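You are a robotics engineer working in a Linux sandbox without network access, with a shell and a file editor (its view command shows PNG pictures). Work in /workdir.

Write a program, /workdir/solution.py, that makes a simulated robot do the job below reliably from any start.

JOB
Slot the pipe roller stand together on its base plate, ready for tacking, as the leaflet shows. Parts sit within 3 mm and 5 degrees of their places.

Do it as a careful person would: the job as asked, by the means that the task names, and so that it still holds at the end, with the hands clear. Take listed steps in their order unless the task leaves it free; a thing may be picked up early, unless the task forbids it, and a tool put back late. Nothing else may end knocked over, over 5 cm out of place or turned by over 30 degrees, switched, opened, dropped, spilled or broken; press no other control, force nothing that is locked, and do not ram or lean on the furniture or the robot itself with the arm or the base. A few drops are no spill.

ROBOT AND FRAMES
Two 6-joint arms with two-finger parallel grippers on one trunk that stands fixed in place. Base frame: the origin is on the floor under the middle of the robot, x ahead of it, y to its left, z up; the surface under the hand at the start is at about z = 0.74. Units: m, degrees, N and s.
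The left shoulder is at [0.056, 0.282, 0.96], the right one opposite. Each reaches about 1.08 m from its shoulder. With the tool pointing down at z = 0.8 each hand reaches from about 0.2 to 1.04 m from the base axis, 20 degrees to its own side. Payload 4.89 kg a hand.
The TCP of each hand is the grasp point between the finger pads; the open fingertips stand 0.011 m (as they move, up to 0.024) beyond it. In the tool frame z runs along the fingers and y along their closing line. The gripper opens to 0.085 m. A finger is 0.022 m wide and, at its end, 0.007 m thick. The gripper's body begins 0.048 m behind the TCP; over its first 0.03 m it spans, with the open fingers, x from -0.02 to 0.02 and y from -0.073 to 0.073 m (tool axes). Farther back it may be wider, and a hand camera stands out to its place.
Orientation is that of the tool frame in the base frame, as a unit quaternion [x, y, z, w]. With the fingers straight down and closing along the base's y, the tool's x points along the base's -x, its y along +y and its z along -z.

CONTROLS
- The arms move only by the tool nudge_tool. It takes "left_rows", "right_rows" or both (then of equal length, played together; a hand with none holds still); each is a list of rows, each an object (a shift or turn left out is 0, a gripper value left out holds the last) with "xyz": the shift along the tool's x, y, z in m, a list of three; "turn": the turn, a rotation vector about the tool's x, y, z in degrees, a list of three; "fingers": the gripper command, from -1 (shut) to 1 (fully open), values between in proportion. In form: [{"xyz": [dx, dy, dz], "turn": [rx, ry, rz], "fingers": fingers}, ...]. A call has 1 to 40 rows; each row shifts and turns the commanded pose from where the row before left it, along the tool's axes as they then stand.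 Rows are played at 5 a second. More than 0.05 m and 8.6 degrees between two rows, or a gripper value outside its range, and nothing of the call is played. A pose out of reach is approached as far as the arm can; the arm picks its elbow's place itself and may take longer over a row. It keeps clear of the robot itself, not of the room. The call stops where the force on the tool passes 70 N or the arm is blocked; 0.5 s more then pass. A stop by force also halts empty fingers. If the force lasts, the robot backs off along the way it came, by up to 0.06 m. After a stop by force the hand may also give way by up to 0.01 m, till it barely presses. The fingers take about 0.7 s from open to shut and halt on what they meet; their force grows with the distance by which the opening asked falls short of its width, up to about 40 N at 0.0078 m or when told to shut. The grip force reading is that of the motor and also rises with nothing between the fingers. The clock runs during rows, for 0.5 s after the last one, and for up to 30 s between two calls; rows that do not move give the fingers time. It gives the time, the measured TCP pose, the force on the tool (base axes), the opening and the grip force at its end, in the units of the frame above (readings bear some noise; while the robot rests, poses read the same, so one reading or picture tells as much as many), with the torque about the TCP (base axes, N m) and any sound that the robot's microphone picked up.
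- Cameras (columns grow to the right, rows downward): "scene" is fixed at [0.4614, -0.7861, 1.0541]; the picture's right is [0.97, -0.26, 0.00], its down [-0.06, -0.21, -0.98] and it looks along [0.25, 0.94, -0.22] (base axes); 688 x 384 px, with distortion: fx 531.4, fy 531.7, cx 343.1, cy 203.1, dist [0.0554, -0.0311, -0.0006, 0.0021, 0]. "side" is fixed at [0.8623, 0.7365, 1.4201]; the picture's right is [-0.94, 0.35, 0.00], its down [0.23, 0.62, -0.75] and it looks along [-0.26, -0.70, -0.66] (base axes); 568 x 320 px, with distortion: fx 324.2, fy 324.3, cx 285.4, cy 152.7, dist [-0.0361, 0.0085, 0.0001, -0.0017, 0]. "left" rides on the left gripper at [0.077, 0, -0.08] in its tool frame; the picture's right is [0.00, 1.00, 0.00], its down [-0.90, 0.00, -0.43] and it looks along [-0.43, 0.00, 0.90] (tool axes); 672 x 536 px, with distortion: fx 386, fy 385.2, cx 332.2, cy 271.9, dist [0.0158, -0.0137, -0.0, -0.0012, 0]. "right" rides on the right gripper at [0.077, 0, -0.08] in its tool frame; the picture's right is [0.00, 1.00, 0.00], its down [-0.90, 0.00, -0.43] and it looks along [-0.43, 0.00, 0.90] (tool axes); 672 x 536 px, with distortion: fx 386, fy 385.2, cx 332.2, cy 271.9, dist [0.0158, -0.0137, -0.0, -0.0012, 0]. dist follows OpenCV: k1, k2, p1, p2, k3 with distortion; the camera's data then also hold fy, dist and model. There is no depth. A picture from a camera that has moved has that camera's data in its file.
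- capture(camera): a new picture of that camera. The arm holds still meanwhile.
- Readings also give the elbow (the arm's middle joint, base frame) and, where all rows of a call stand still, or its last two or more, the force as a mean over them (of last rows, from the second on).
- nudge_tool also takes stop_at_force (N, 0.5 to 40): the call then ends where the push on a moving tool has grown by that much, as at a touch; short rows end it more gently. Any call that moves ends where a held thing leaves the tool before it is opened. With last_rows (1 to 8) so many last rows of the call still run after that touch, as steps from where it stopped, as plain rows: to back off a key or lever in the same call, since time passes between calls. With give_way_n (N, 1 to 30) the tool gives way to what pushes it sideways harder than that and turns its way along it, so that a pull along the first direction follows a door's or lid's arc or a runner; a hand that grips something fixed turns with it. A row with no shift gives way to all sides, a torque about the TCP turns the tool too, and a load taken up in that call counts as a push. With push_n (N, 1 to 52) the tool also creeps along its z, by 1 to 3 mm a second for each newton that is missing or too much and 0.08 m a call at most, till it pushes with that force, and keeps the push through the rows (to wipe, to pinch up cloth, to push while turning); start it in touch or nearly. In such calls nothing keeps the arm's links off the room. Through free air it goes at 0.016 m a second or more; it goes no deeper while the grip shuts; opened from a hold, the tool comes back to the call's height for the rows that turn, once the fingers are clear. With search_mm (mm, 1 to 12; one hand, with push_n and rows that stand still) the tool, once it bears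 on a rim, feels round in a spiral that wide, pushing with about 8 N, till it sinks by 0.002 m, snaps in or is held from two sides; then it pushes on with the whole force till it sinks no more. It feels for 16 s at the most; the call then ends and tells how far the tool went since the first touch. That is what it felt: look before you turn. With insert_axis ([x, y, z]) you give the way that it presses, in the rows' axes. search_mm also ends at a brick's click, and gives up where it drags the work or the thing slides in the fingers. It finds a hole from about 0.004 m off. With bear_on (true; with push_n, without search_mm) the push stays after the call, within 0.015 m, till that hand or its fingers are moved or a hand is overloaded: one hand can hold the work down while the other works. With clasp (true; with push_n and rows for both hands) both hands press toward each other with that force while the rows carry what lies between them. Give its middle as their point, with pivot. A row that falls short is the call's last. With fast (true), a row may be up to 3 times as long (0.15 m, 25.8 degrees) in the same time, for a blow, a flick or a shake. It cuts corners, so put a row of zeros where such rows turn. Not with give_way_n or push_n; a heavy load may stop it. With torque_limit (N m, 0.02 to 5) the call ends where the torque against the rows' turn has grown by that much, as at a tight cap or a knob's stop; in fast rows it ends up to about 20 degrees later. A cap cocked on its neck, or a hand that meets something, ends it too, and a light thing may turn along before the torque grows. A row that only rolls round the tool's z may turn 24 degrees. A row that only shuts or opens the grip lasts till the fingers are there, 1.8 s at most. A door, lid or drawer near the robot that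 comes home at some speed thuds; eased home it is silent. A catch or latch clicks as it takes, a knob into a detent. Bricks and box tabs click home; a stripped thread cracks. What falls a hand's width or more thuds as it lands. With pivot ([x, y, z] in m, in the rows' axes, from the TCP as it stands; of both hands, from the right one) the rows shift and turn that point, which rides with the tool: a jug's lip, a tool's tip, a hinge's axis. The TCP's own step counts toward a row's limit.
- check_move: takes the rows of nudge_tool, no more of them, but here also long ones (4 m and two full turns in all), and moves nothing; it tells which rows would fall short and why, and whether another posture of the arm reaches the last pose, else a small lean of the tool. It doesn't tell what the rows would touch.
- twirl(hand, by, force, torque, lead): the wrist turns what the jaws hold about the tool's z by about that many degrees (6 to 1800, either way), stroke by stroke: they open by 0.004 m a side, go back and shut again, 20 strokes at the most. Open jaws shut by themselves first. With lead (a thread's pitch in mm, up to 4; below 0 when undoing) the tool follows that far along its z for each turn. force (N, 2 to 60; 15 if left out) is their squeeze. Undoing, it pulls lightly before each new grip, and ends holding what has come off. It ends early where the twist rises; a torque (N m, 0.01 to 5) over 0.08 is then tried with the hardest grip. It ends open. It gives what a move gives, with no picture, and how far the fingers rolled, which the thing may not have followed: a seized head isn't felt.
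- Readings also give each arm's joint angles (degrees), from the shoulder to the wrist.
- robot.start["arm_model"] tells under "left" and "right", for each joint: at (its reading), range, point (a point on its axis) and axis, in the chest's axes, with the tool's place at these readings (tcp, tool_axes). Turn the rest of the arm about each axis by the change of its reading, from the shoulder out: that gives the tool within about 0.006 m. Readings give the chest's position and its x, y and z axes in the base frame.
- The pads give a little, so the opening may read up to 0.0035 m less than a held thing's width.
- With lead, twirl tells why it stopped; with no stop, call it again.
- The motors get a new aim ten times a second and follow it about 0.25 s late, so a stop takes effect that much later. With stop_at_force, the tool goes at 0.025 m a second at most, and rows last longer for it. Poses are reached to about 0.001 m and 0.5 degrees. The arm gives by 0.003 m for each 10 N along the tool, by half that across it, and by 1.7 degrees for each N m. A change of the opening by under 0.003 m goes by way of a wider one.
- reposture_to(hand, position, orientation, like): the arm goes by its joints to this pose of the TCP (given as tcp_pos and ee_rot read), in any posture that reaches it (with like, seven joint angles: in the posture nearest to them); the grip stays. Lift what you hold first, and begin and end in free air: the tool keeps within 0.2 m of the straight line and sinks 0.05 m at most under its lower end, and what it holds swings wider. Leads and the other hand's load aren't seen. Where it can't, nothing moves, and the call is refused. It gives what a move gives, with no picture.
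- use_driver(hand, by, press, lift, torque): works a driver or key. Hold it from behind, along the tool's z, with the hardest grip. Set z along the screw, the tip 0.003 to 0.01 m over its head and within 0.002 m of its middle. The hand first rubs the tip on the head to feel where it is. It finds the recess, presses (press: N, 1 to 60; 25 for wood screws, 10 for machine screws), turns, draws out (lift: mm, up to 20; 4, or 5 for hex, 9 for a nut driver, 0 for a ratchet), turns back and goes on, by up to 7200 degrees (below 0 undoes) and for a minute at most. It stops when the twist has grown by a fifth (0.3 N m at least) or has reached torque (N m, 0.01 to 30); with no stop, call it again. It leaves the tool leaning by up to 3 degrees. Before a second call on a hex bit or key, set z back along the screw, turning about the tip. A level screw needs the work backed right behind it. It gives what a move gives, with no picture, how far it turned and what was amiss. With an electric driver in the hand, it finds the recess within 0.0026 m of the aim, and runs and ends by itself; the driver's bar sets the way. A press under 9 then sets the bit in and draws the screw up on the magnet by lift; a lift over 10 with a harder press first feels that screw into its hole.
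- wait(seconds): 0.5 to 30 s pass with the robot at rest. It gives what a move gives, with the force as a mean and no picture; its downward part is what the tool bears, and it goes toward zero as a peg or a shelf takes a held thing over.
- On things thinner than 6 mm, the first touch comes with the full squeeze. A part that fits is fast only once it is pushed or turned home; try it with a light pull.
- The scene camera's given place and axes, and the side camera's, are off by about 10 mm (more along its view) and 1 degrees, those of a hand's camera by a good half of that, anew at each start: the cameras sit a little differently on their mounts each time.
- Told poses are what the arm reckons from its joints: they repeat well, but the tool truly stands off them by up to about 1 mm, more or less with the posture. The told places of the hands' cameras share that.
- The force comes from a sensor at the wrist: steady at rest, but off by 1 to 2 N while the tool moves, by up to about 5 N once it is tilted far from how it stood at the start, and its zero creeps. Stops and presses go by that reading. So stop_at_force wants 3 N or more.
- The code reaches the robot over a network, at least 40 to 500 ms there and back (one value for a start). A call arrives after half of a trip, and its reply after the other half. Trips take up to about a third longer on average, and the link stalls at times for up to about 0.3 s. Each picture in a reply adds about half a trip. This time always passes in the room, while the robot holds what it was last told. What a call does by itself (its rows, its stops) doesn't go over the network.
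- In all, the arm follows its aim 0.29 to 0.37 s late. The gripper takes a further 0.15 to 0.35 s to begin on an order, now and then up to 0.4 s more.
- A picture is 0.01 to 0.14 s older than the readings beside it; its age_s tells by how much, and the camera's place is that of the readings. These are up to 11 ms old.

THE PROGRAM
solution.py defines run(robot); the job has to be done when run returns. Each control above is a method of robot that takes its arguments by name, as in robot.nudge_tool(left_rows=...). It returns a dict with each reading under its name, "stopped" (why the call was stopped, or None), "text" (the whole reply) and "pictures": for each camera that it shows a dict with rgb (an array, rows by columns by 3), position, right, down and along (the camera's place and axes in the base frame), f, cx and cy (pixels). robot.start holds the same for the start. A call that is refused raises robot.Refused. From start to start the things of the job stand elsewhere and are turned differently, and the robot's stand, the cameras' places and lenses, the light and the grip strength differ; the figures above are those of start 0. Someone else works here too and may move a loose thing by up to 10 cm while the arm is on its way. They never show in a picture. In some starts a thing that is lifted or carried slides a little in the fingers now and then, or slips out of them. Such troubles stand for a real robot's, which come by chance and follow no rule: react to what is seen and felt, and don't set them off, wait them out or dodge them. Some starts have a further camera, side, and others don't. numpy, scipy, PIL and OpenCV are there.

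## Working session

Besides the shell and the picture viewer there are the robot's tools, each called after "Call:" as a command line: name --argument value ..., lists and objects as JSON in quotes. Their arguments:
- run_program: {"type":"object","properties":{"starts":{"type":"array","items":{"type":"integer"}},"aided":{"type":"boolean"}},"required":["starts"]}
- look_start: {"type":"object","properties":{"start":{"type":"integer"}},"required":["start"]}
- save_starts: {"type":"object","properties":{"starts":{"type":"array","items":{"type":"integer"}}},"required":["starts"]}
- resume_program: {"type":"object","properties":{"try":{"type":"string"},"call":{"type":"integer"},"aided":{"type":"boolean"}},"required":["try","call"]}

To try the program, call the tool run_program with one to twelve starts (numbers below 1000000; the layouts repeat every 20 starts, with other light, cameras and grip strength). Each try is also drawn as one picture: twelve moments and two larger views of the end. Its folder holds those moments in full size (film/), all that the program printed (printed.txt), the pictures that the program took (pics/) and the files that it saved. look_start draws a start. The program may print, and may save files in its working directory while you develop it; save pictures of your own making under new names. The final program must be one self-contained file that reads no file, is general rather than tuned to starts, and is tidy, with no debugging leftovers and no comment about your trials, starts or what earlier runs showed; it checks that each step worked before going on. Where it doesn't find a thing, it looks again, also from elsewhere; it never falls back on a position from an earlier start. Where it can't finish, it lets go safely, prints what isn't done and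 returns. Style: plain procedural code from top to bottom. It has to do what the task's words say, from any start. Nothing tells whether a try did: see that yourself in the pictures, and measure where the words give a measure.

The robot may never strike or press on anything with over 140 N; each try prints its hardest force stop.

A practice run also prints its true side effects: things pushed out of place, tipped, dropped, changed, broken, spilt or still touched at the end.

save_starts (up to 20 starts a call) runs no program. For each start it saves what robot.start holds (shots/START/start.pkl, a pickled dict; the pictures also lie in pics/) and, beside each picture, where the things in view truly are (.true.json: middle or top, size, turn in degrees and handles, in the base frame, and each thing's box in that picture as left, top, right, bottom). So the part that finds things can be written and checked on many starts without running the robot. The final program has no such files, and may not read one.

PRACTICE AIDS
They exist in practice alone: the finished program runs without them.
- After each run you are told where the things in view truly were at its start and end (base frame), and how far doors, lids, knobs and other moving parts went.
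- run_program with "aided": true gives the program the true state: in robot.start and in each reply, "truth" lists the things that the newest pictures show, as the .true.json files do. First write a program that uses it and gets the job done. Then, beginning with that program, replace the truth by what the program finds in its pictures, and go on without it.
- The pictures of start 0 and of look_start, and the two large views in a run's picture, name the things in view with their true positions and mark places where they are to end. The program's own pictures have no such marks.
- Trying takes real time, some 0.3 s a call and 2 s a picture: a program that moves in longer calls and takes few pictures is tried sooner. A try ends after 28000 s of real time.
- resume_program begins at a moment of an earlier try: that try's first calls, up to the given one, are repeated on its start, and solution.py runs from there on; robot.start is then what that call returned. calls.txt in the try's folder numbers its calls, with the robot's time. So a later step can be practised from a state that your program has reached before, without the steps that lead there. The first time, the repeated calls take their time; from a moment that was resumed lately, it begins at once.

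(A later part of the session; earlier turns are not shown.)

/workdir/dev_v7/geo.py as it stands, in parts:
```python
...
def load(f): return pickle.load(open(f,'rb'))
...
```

View /workdir/runs/023_start1019/film.png

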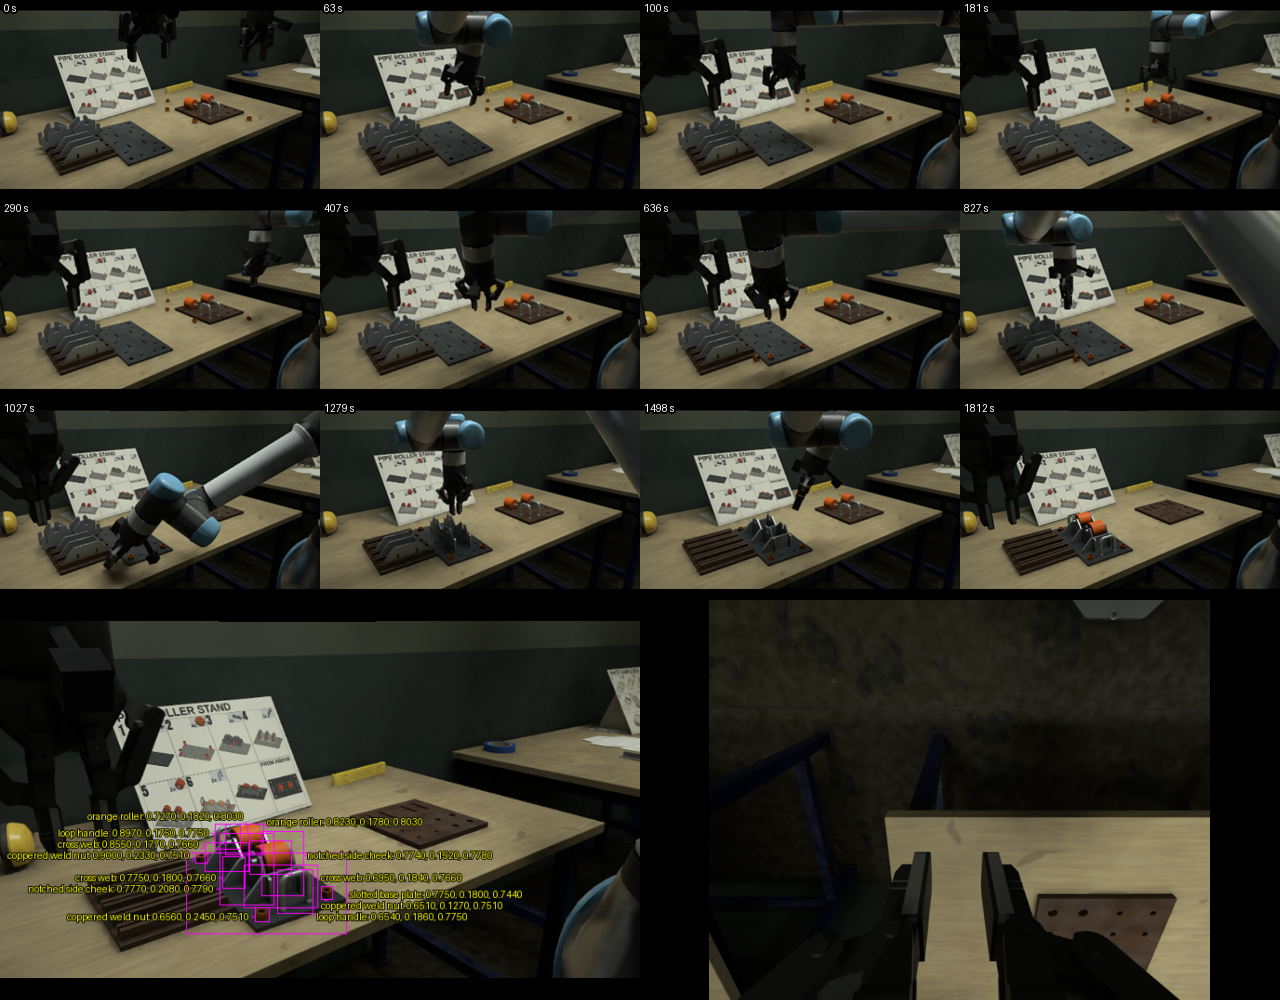

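```bash
cd /workdir; sed -n 1180,1658p solution.py
```

```text
    obstacles = [(kind, T) for kind, T in obstacles if gap(T, places[0])[0] < (0.25 if kind in PARTS else 0.45)]
    outside = hand_points(opening * MM) + [0, 0, tip_depth(width * MM) - tip_depth(opening * MM)]
    cost, from_above = np.full(len(tools), np.inf), np.flatnonzero(tools[:, 2, 2] < -0.57)
    for first in range(0, len(from_above), 200):
        some = from_above[first:first + 200]
        T = tools[some]
        room = solve_arm(hand, np.r_[T, [backed(U, HOVER) for U in T]])[1].reshape(2, -1).min(0)
        some, T, room = some[room > 8], T[room > 8], room[room > 8]
        space = clearance(outside @ T[:, :3, :3].transpose(0, 2, 1) + T[:, None, :3, 3], obstacles) / MM
        cost[some] = (np.where(space > 0.8, np.maximum(6 - space, 0) ** 2 / 10, np.inf)
                      + (np.maximum(45 - room, 0) / 18) ** 2 + 0.2 * T[:, 0, 0] + 2 * (1 + T[:, 2, 2]))
    return cost.reshape(len(grips), len(places))


def routes(part, grips, targets, hands=HANDS):
    """For each target, a stack of poses in the plate's frame, the best way to take the part to one of them."""
    turns, obstacles = shifts(rz=range(0, 360, grips["symmetry"])), scenery(part)
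    best = [dict(grips, cost=np.inf) for _ in targets]
    for hand in hands:
        here = access(hand, grips["grips"], part["pose"] @ turns, grips["width"], grips["approach"], obstacles)
        usable = np.flatnonzero(np.isfinite(here).any(1))
        for route, places in zip(best, targets if len(usable) else ()):
            there = access(hand, grips["grips"][usable], plate_pose() @ places, grips["width"], grips["release"],
                           obstacles) + [lean_of(place) / 6 for place in places]
            cost = here[usable].min(1) + grips["costs"][usable] + there.min(1)
            g = cost.argmin()
            if cost[g] < route["cost"]:
                route.update(cost=cost[g], hand=hand, grip=grips["grips"][usable[g]],
                             turn=turns[here[usable[g]].argmin()], place=places[there[g].argmin()])
    return best


def loose_parts(kind):
    return [part for part in of_kind(kind) if "seat" not in part]


def free_seats(kind, part=None):
    """The numbers of the seats of a kind that no part takes up, leaving one part aside."""
    taken = [inv(plate_pose()) @ other["pose"] for other in of_kind(kind) if other is not part]
    return [j for j, seat in enumerate(seats_of(kind)) if all(gap(seat, T)[0] > 0.025 for T in taken)]


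def next_transfer(parts, grips, hands=HANDS):
    """The part to take to a seat next and its route, chosen so that the other parts keep a seat in reach."""
    kind = parts[0]["kind"]
    seats, turns = seats_of(kind), shifts(rz=range(0, 360, PARTS[kind]["symmetry"]))
    cost, table = np.full((len(parts), len(seats)), 99.0), {}
    for i, part in enumerate(parts):
        free = free_seats(kind, part)
        for j, route in zip(free, routes(part, grips, [seats[j] @ turns for j in free], hands)):
            cost[i, j], table[i, j] = min(route["cost"], 99), route
    pairs = [pair for pair in zip(*linear_sum_assignment(cost)) if cost[pair] < 99]
    if pairs:
        i, j = min(pairs, key=lambda pair: cost[pair])
        in_hole = kind == "nut" and gap(parts[i]["pose"], plate_pose() @ seats[j])[0] < 1.5 * MM
        return parts[i], dict(table[i, j], way="twist" if in_hole and lean_of(parts[i]["pose"]) < 3 else "seat")


def next_detour(nuts):
    """A nut that is tipped or hard to get at, and a route that sets it down on the plate, as upright as can be."""
    for nut, x, grips in product(nuts, (0, -80, 80), makeshift_grips()):
        places = np.array([pose(x * MM, 0, 12 * MM, yaw, lean) @ inv(NUT_MIDDLE)
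                           for yaw in range(0, 360, 45) for lean in (0, -15, 15, -46, 46, -90, 90, -110, 110)])
        if all(gap(plate_pose() @ places[0], T)[0] > 0.04 for kind, T in scenery(nut) if kind == "nut"):
            route = routes(nut, grips, [places])[0]
            if np.isfinite(route["cost"]):
                return nut, dict(route, way="detour")


def take_over(part, giver):
    """The route by which the other hand takes a part from the giver, clear of its fingers, and brings it to a seat."""
    stances = {"cheek": [(48 * end, tilt * end) for end in (-1, 1) for tilt in (0, 10, 20)], "web": [(0, 0)],
               "handle": [(0, tilt) for tilt in range(-30, 31, 10)]}[part["kind"]]
    step = next_transfer([part], usual_grips(part["kind"], stances), [other_hand(giver)])
    return step and step[1]


def open_places(part):
    """The poses, in the plate's frame, in which a part lies flat on a free spot of the table that both hands reach."""
    kind = part["kind"]
    flat = pose(y=PARTS[kind]["level"] * MM, z=cell["table"] + 2 * MM) @ rests_of(kind)[0]
    places = shifts(x=range(450, 631, 60), y=range(-180, 181, 60), rz=range(0, 360, 45)) @ flat
    outline = 1.15 * edges_from([0, -20, 0], kind, np.eye(4))[0][::5]
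    room = clearance(np.array([apply(raised(T, 8 * MM), outline) for T in places]), scenery(part))
    return inv(plate_pose()) @ places[room >= min(room.max(), 8 * MM)]


def next_handover(parts):
    """A part that lies flat, and a route that holds it up, at a slant, for the other hand to take to a seat.

    If the hand that reaches the seat is the only one to reach the part, the route lays it down for the other.
    """
    for part in parts:
        lying, grips, options = part["pose"], edge_grips(part["kind"]), [{"cost": np.inf}]
        for giver, yaw in zip(HANDS, (0, 180)):
            part["pose"] = shown = pose(0.55, 0, cell["table"] + 0.25, yaw, roll=45)
            onward = take_over(part, giver)
            part["pose"] = lying
            if onward:
                route = routes(part, grips, [inv(plate_pose()) @ shown[None]], [giver])[0]
                options.append(dict(route, way="handover", cost=route["cost"] + onward["cost"]))
            if onward and np.isinf(route["cost"]):
                route = routes(part, grips, [open_places(part)], [other_hand(giver)])[0]
                options.append(dict(route, way="detour", cost=route["cost"] + 100))
        route = min(options, key=lambda option: option["cost"])
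        if np.isfinite(route["cost"]):
            return part, route


def push_grips(part, way, on_top):
    """The poses of the shut fingertips, behind a part or on top of it, for pushing it that way through its middle."""
    outline, grips = outline_of(part), []
    frame = pose(*outline.mean(0)[:2], 0, np.degrees(np.arctan2(way[1], way[0])))
    x, y, z = apply(inv(frame), outline).T
    front = 11 * MM if on_top else np.min(x[np.abs(y) < 8 * MM], initial=0) - 3 * MM
    top = np.max(z[np.hypot(x - front, y) < (0.04 if on_top else 0.012)], initial=z.min())
    for depth, tilt, flip in product((0,) if on_top else (5.5, 3.5, 2.5), (0, 15, 30), (0, 180)):
        tips = frame @ pose(front, 0, top - depth * MM, pitch=tilt) @ pose(x=-11 * MM, yaw=flip)
        grips.append((inv(part["pose"]) @ grip_at(tips, 0, 0), tilt / 5 - 3 * depth))
    return family(part["kind"], grips, symmetry=360, width=0, approach=0, release=0, sink=0.025 * on_top)


def push_gains(part, ways):
    """How much better a part would lie at each point of these straight ways: with more room, and not too far out."""
    outline, span, lengths = outline_of(part), np.arange(-280, 281, 2) * MM, np.linalg.norm(ways, axis=2) / MM
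    middle, bottom = outline.mean(0), max(outline[:, 2].min(), outline[:, 2].max() - 0.025, cell["table"])
    grid = np.stack(np.meshgrid(middle[0] + span, middle[1] + span, bottom + np.array([4, 14]) * MM), -1)
    room = 2 * cv2.distanceTransform((clearance(grid, scenery(part)) > MM).astype(np.uint8), cv2.DIST_L2, 5)
    swept = outline[outline[:, 2] >= bottom][::5] - middle + ways[:, :, None]
    room = lookup(room, (swept[..., :2] - span[0]) / (2 * MM))
    overlap, ahead = (room < 0.5).mean(2), middle[0] + ways[..., 0]
    passable = np.maximum.accumulate(overlap, 1) < overlap[0, 0] + 0.03
    passable &= ahead > min(middle[0] - MM, of_kind("board")[0]["pose"][0, 3] - 0.17)
    worth = np.minimum(room.min(2), 32) - np.abs(lengths - 35) / 10 - 0.4 * np.maximum(ahead - 0.82, 0) / MM
    return passable * (worth - worth[0, 0])


def next_push(parts):
    """A part that lies hemmed in or far out, and a route, not tried yet, that pushes it into the open."""
    ways = (shifts(rz=range(0, 360, 10))[:, None] @ shifts(x=np.arange(0, 151, 5)))[..., :3, 3]
    options = [(gains.max() / (3 if on_top else 1), part, points[gains.argmax()], on_top) for part in parts
               for points, gains in zip(ways, push_gains(part, ways)) for on_top in (False, True) if gains.max() > 3]
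    for _, part, way, on_top in sorted(options, key=lambda option: -option[0]):
        attempt = np.r_[part["pose"][:3, 3] / 0.008, 2 * unit(way), 2 * on_top]
        if all(np.linalg.norm(attempt - tried) > 1 for tried in cell["pushes"]):
            end = inv(plate_pose()) @ pose(*way) @ part["pose"]
            route = routes(part, push_grips(part, way, on_top), [end[None]])[0]
            if np.isfinite(route["cost"]):
                cell["pushes"].append(attempt)
                return part, dict(route, way="push")


def next_step(kind):
    """The part of a kind to move next, those lying on the plate first, and its route. None if none can be got at."""
    for parts in ([part for part in loose_parts(kind) if on_plate(part)], loose_parts(kind)):
        handy = [part for part in parts if kind != "nut" or lean_of(part["pose"]) < 8]
        step = handy and next_transfer(handy, usual_grips(kind))
        if parts and not step:
            step = (next_detour(parts) if kind == "nut" else
                    next_transfer(parts, axle_grips()) if kind == "roller" else next_handover(parts))
        step = step or next_push(parts)
        if step:
            return step


# ---------------------------------------------------------------- the job

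# How far a part may have slid in the fingers: as a rule, and at the worst.
HELD = {"nut": spread(3, 0.3, 3, 0.5, 5, 1), "cheek": spread(0.5, 0.3, 5, 0.2, 0.3, 0.2),
        "web": spread(0.5, 0.3, 5, 0.2, 0.3, 0.2), "roller": spread(4, 0.5, 4, 0, 4, 0.5),
        "handle": spread(4, 1.5, 4, 2, 4, 0.5)}
ASKEW = spread(4, 0, 4, 0, 4, 0)
# The share of a thing's edges that a picture has to show.
SEEN = {"plate": 0.55, "nut": 0.55, "cheek": 0.45, "web": 0.45, "roller": 0.45, "handle": 0.42}


def sight(view, thing):
    """Fits a thing that is about where it was last seen, and tells whether it is there."""
    kind, span = thing["kind"], np.arange(-6, 6.1, 1.2)
    turns = np.arange(-24, 31, 6) if kind == "nut" else np.arange(-3, 3.1, 0.75)
    steps, doubt = shifts(x=span, y=span, rz=turns), STANDING[kind]
    if lean_of(thing["pose"]) > 8:
        steps, doubt = shifts(x=span / 2, y=span / 2, z=span / 2), ANYHOW / 4
    elif kind in ("cheek", "web"):  # seen edge-on, they show little of where they stand along their length
        steps, doubt = shifts(y=span, rz=turns), doubt * [0.05, 1, 1, 1, 1, 1]
    T, share = locate(view, kind, thing["pose"], steps, doubt, scenery(thing))
    if share > SEEN[kind]:
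        set_pose(thing, T)
    return share > SEEN[kind]


def sight_held(view, kind, held, doubt):
    """The pose in the tool frame of a part that may have slid in the fingers from where it was gripped."""
    expected, span = view["tool"] @ held, np.linspace(-2.2, 2.2, 19)
    steps = shifts(x=span * doubt[0] / MM, z=np.arange(-13, 7.1, 1), ry=span * np.degrees(doubt[4]))
    slid, slid_share = locate(view, kind, expected, steps, doubt)
    T, share = locate(view, kind, expected, shifts(x=np.arange(-2, 2.1, 0.5)),
                      np.minimum(doubt, spread(1.5, 2, 0.12, 2, 0.2, 2)))
    distance, angle = gap(T, slid)
    if slid_share > share + (0.09 if distance < 2.2 * MM and angle < 2 else -0.03 if kind == "web" else 0.02):
        T, share = slid, slid_share
    return inv(view["tool"]) @ T if share > SEEN[kind] else held


def holds(route):
    return -3 < opening_of(route["hand"]) / MM - route["width"] < 3.5


def let_go(route):
    set_fingers(route["hand"], route["release"] * MM)
    move(route["hand"], backed(cell["aim"][route["hand"]], HOVER), step=0.02)


def grasp(part, route):
    """Closes the fingers on a part, and tells whether they have it; if not, the hand backs off."""
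    hand, grip = route["hand"], route["turn"] @ route["grip"]
    set_fingers(hand, route["approach"] * MM)
    if travel(hand, backed(part["pose"] @ grip, HOVER)) or not sight(look(hand), part):
        return False
    route["origin"] = part["pose"] @ grip
    move(hand, backed(route["origin"], 0.04))
    if any(not move(hand, route["origin"], step=0.004, stop_at_force=7) for _ in range(2)):
        set_fingers(hand, 0)
        if holds(route):
            return True
    let_go(dict(route, release=route["approach"]))
    return False


def pick(part, route):
    """Takes hold of a part and lifts it, and tells whether it is in the fingers."""
    if not grasp(part, route):
        return False
    move(route["hand"], raised(cell["aim"][route["hand"]], HOVER), step=0.012)
    return holds(route)


def carry(part, route, target):
    """Takes the held part to where the tool is at the target, and tells whether it is still in the fingers."""
    stopped = travel(route["hand"], target)
    part["pose"] = tool(route["hand"]) @ inv(route["grip"])
    return holds(route) and not stopped


def hand_over(part, route):
    """Holds a part up for the other hand to take by a usual grip. Returns the route of the hand that then has it."""
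    giver, kind = route["hand"], part["kind"]
    if not carry(part, route, plate_pose() @ route["place"] @ route["grip"]):
        return route
    span = np.arange(-4, 4.1, 2)
    part["pose"], share = locate(look(giver), kind, part["pose"],
                                 shifts(span, span, span, range(-16, 17, 4), (-3, 0, 3), range(-8, 9, 4)), 2 * ANYHOW)
    cell["parked"][giver] = True
    onward = share > SEEN[kind] and take_over(part, giver)
    if onward and grasp(part, onward):
        set_fingers(giver, route["release"] * MM)
        move(giver, cell["aim"][giver] @ pose(z=-HOVER), step=0.02)
        route = dict(onward, origin=cell["home"] @ onward["grip"])
    cell["parked"][giver] = False
    return route


def push(part, route):
    """Brings the shut fingertips down behind a part, or on top of it, and moves it along toward its place."""
    hand, start = route["hand"], part["pose"] @ route["grip"]
    shift = pose(*(plate_pose() @ route["place"] - part["pose"])[:2, 3])
    set_fingers(hand, 0)
    if travel(hand, raised(start, 0.02)):
        return
    if move(hand, raised(start, -route["sink"]), step=0.002, stop_at_force=4):
        force = 7 if part["kind"] == "nut" else 13
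        move(hand, raised(cell["aim"][hand], -force * 0.25 * MM), step=0.001)
        move(hand, shift @ cell["aim"][hand], step=0.003, push_n=force)
    else:
        move(hand, shift @ start, step=0.005, stop_at_force=14)
    part["pose"] = pose(*(tool(hand) - start)[:2, 3] / 2) @ part["pose"]  # it may or may not have come along
    move(hand, cell["aim"][hand] @ pose(z=-HOVER), step=0.02)


def twist(nut, route):
    """Turns a nut in its hole until its sides lie as the seat's do. Tells whether the fingers had it."""
    if not grasp(nut, route):
        return False
    seat = plate_pose() @ route["place"]
    turned = nut["pose"] @ pose(yaw=(yaw_of(seat) - yaw_of(nut["pose"]) + 30) % 60 - 30)
    move(route["hand"], turned @ route["turn"] @ route["grip"])
    let_go(route)
    nut["pose"] = seat
    return True


def lower(hand, goal):
    """Goes gently down until it touches, at most a little past the goal. Returns how far it stays above that."""
    move(hand, raised(goal, -3 * MM), step=0.0015, stop_at_force=8)
    return tool(hand)[2, 3] - goal[2, 3]


def feel_home(hand, width):
    """Presses the held part down and lets the tool feel round for the opening."""
    downward = tool(hand)[:3, :3].T @ [0, 0, -1]
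    play(hand, [{"xyz": [0, 0, 0]}] * 2, cell["aim"][hand], push_n=15, search_mm=width, insert_axis=downward.tolist())


def set_down(part, route, goal):
    """Takes the held part to where the tool is at the goal, and lets go once it rests."""
    hand = route["hand"]
    carry(part, route, raised(goal, HOVER))
    if holds(route):
        move(hand, raised(goal, 0.03))
        if lower(hand, goal) > 4 * MM and route["way"] == "seat" and part["kind"] in HOLDERS:
            feel_home(hand, 4)
        part["pose"] = goal @ inv(route["grip"])
        let_go(route)


def place(part, route):
    """Lowers the held part into its seat and lets go once it is down. Tells whether it did."""
    hand, kind, plate, clear = route["hand"], part["kind"], of_kind("plate")[0], route["clear"] * MM
    for attempt in range(3):
        if not holds(route):
            return False
        if not carry(part, route, raised(plate_pose() @ route["place"] @ route["grip"], 0.085)):
            continue
        for _ in range(2):
            view = look(hand)
            held = sight_held(view, kind, inv(route["grip"]), np.maximum(HELD[kind], ASKEW * (attempt == 1)))
            part["pose"] = view["tool"] @ held
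            if not sight(view, plate):
                find_base("plate", look_over_table(attempt))
                break
            goal = plate_pose() @ route["place"] @ inv(held)
            move(hand, raised(goal, clear))
            if not holds(route):
                return False
        else:
            unslid = (plate_pose() @ route["place"] @ route["grip"])[2, 3]
            if lower(hand, at_height(goal, min(goal[2, 3], unslid))) > 1.5 * MM and holds(route):
                feel_home(hand, 2.5 + attempt / 2)
            if holds(route) and tool(hand)[2, 3] < max(goal[2, 3], unslid) + route["engaged"] * MM:
                let_go(route)
                part["pose"] = plate_pose() @ route["place"]
                return True
            move(hand, at_height(cell["aim"][hand], goal[2, 3] + clear + 0.01), step=0.01)
    return False


def look_at_work(hand, point):
    """Pictures of a point on the plate from two sides, each with its camera set true to the plate."""
    views, span = [], np.arange(-6, 6.1, 1.2)
    for yaw in (-45, 45):
        travel(hand, viewpoint(hand, point + [0, 0, 0.01], 0.26, yaw, -22))
        view = look(hand)
        T, share = locate(view, "plate", plate_pose(), shifts(x=span, y=span, rz=(-2, -1, 0, 1, 2)),
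                          spread(6, 6, 1, 0.3, 0.3, 3), scenery(*of_kind("plate")))
        if share > SEEN["plate"]:
            view["camera"] = plate_pose() @ inv(T) @ view["camera"]
            views.append(view)
    return views


def fit_seated(views, kind, seat, others):
    """Fits a part that is in or on a seat. Returns its pose and the share of edges found."""
    doubt, fits = spread(3, 3, 3, 0 if kind == "roller" else 4, 4, 20 if kind == "nut" else 8), []
    guesses = [(raised(seat, z * MM), 0) for z in (0, 3.5, 7)]
    if kind == "nut":  # turned or upside down, it shows nearly the same outline
        guesses += [(seat @ pose(yaw=yaw), -0.02) for yaw in (-20, 20)] + [(seat @ pose(z=11 * MM, roll=180), 0.05)]
    for guess, favour in guesses:
        T, share, _ = refine(views, kind, guess, doubt, others, (3, 2, 1.5, 1, 1, 1))
        fits.append((T, share + favour))
    return best_of(fits)


def review(hand, part):
    """Looks at a part that should be in a seat. Marks it as seated if so, or forgets it. Tells whether it is there."""
    kind, seat, views = part["kind"], part["pose"], look_at_work(hand, part["pose"][:3, 3])
    forget([part])
    T, share = fit_seated(views, kind, seat, scenery())
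    if share < SEEN[kind] or novelty([unexplained(view) for view in views], kind, T) < 0.2:
        return False
    part["pose"] = T
    cell["things"].append(part)
    distance, angle = gap(T, seat)
    if distance < 2.5 * MM and angle < 4:
        part["seat"] = inv(plate_pose()) @ seat
    return True


def advance(part, route):
    """Moves a loose part to its seat or to a better place. Tells whether it is then known where the part is."""
    if lean_of(part["pose"]) < 8 and not on_plate(part):
        cell["home"] = part["pose"]
    if route["way"] == "push":
        push(part, route)
    elif route["way"] == "twist":
        if twist(part, route) and review(route["hand"], part):
            return True
    elif pick(part, route):
        if route["way"] == "handover":
            route = hand_over(part, route)
        if route["way"] == "detour":
            set_down(part, route, plate_pose() @ route["place"] @ route["grip"])
        elif route["way"] == "seat" and place(part, route) and review(route["hand"], part):
            return True
        elif holds(route):
            set_down(part, route, route["origin"])
    cell["lost"] = part["pose"]
    forget([part])
    middle = apply(part["pose"], [0, 0, route["level"] * MM])
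    return route["way"] in ("detour", "push") and (inspect_nut(middle) if part["kind"] == "nut" else
                                                  inspect_fallen(part["kind"], middle[:2]))


def find_again(kind, variant):
    """Looks once more for the plate, and for the parts of a kind: in their holder, in their seats and anywhere."""
    views = look_over_table(variant)
    find_base("plate", views)
    if kind == "nut":
        find_nuts(views)
    elif find_base(HOLDERS[kind], views):
        forget([part for part in of_kind(kind) if not on_plate(part)])
        find_in_holder(kind, variant)
        for j in free_seats(kind):
            if unknown(kind):
                note(kind, plate_pose() @ seats_of(kind)[j])
                review(nearer_hand(plate_pose()[:3, 3]), cell["things"][-1])
        if unknown(kind):
            find_fallen(kind, views)


def missing(kind):
    return unknown(kind) + len(loose_parts(kind))


def fit_all(kind):
    """Seats all parts of a kind, looking for them again whenever a step fails. Tells whether they are all in."""
    searches = in_vain = 0
    for _ in range(missing(kind) + 12):
        if not missing(kind) or in_vain > 3:
            break
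        step = next_step(kind)
        in_vain = 0 if step else in_vain + 1
        if not step:
            forget(loose_parts(kind))
        if not (step and advance(*step)):
            searches += 1
            find_again(kind, searches)
    return not missing(kind)


def all_in_place():
    """Looks over the whole stand, and closely at each part that seems to have moved. Tells whether all are seated."""
    ends = sorted(apply(plate_pose(), [[-0.07, 0, 0], [0.07, 0, 0]]), key=lambda end: end[1])
    views = [view for end in ends for view in look_at_work(nearer_hand(end), end)]
    for part in [part for part in cell["things"] if "seat" in part]:
        kind, seat, others = part["kind"], plate_pose() @ part["seat"], scenery(part)
        shown = [view for view in views if len(visible_edges(view, kind, seat, others)[0])
                 > 0.3 * len(edges_from(view["camera"][:3, 3], kind, seat)[0])]
        if shown and kind == "nut":
            T, share = fit_seated(shown, kind, seat, others)
            moved = share < 0.35 or gap(T, seat)[1] > 4
        else:
            moved = shown and refine(shown, kind, part["pose"], spread(2, 2, 1, 3, 2, 3), others)[1] < 0.35
        if moved:
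            del part["seat"]
            part["pose"] = seat
            review(nearer_hand(seat[:3, 3]), part)
    return not any(missing(kind) for kind in PARTS)


def run(robot):
    begin(robot)
    for _ in range(3 if survey() else 0):
        if not all(fit_all(kind) for kind in PARTS) or all_in_place():
            break
    for hand in HANDS:
        park(hand)
    for kind in PARTS:
        if missing(kind):
            print(f"Not done: {missing(kind)} of the {kind}s not seated")
```

```bash
cd /workdir/dev; cat > /tmp/chk/strip.py <<'EOF'
import sys; sys.path.insert(0,'/workdir/dev')
import glob, os, json, cv2, numpy as np
def pics(run):
    out=[]
    for f in sorted(glob.glob(f'/workdir/runs/{run}/pics/*_left.json')+glob.glob(f'/workdir/runs/{run}/pics/*_right.json'),key=lambda f:int(os.path.basename(f).split('_')[0])):
        j=json.load(open(f)); j['file']=f[:-5]+'.png'; j['n']=int(os.path.basename(f).split('_')[0])
        if j['n']>0: out.append(j)
    return out
out=sys.argv[1]; rows=[]
for spec in sys.argv[2:]:
    run,i=spec.split(':'); i=int(i); P=pics(run); T=[float(l.split()[1]) for l in open(f'/workdir/runs/{run}/calls.txt') if 'capture' in l]
    row=[]
    for k in range(i-5,i+1):
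        im=cv2.resize(cv2.imread(P[k]['file']),(320,255),interpolation=cv2.INTER_AREA)
        im=np.clip((im/255.)**0.75*255,0,255).astype(np.uint8)
        cv2.putText(im,f'{run[-4:]} #{k} {T[k]:.0f}s',(4,14),0,0.5,(0,255,255),1); row.append(im)
    rows.append(np.hstack(row))
cv2.imwrite(out,np.vstack(rows))
EOF
python /tmp/chk/strip.py /tmp/chk/a.png 023_start1019:33 023_start1019:48 023_start1019:69 023_start1019:84
python /tmp/chk/strip.py /tmp/chk/b.png 023_start1012:48 023_start1012:62 023_start1012:68 023_start1012:74
python /tmp/chk/strip.py /tmp/chk/c.png 023_start1014:95 023_start1015:38 023_start1015:52 023_start1017:74
python /tmp/chk/strip.py /tmp/chk/d.png 023_start1018:48 023_start1020:33 023_start1020:52
sed -n 1,5p ../runs/023_start1012/calls.txt
```

```text
1 3.8 s nudge_tool
2 7.3 s nudge_tool
3 7.3 s capture
4 10.2 s nudge_tool
5 10.2 s capture
```

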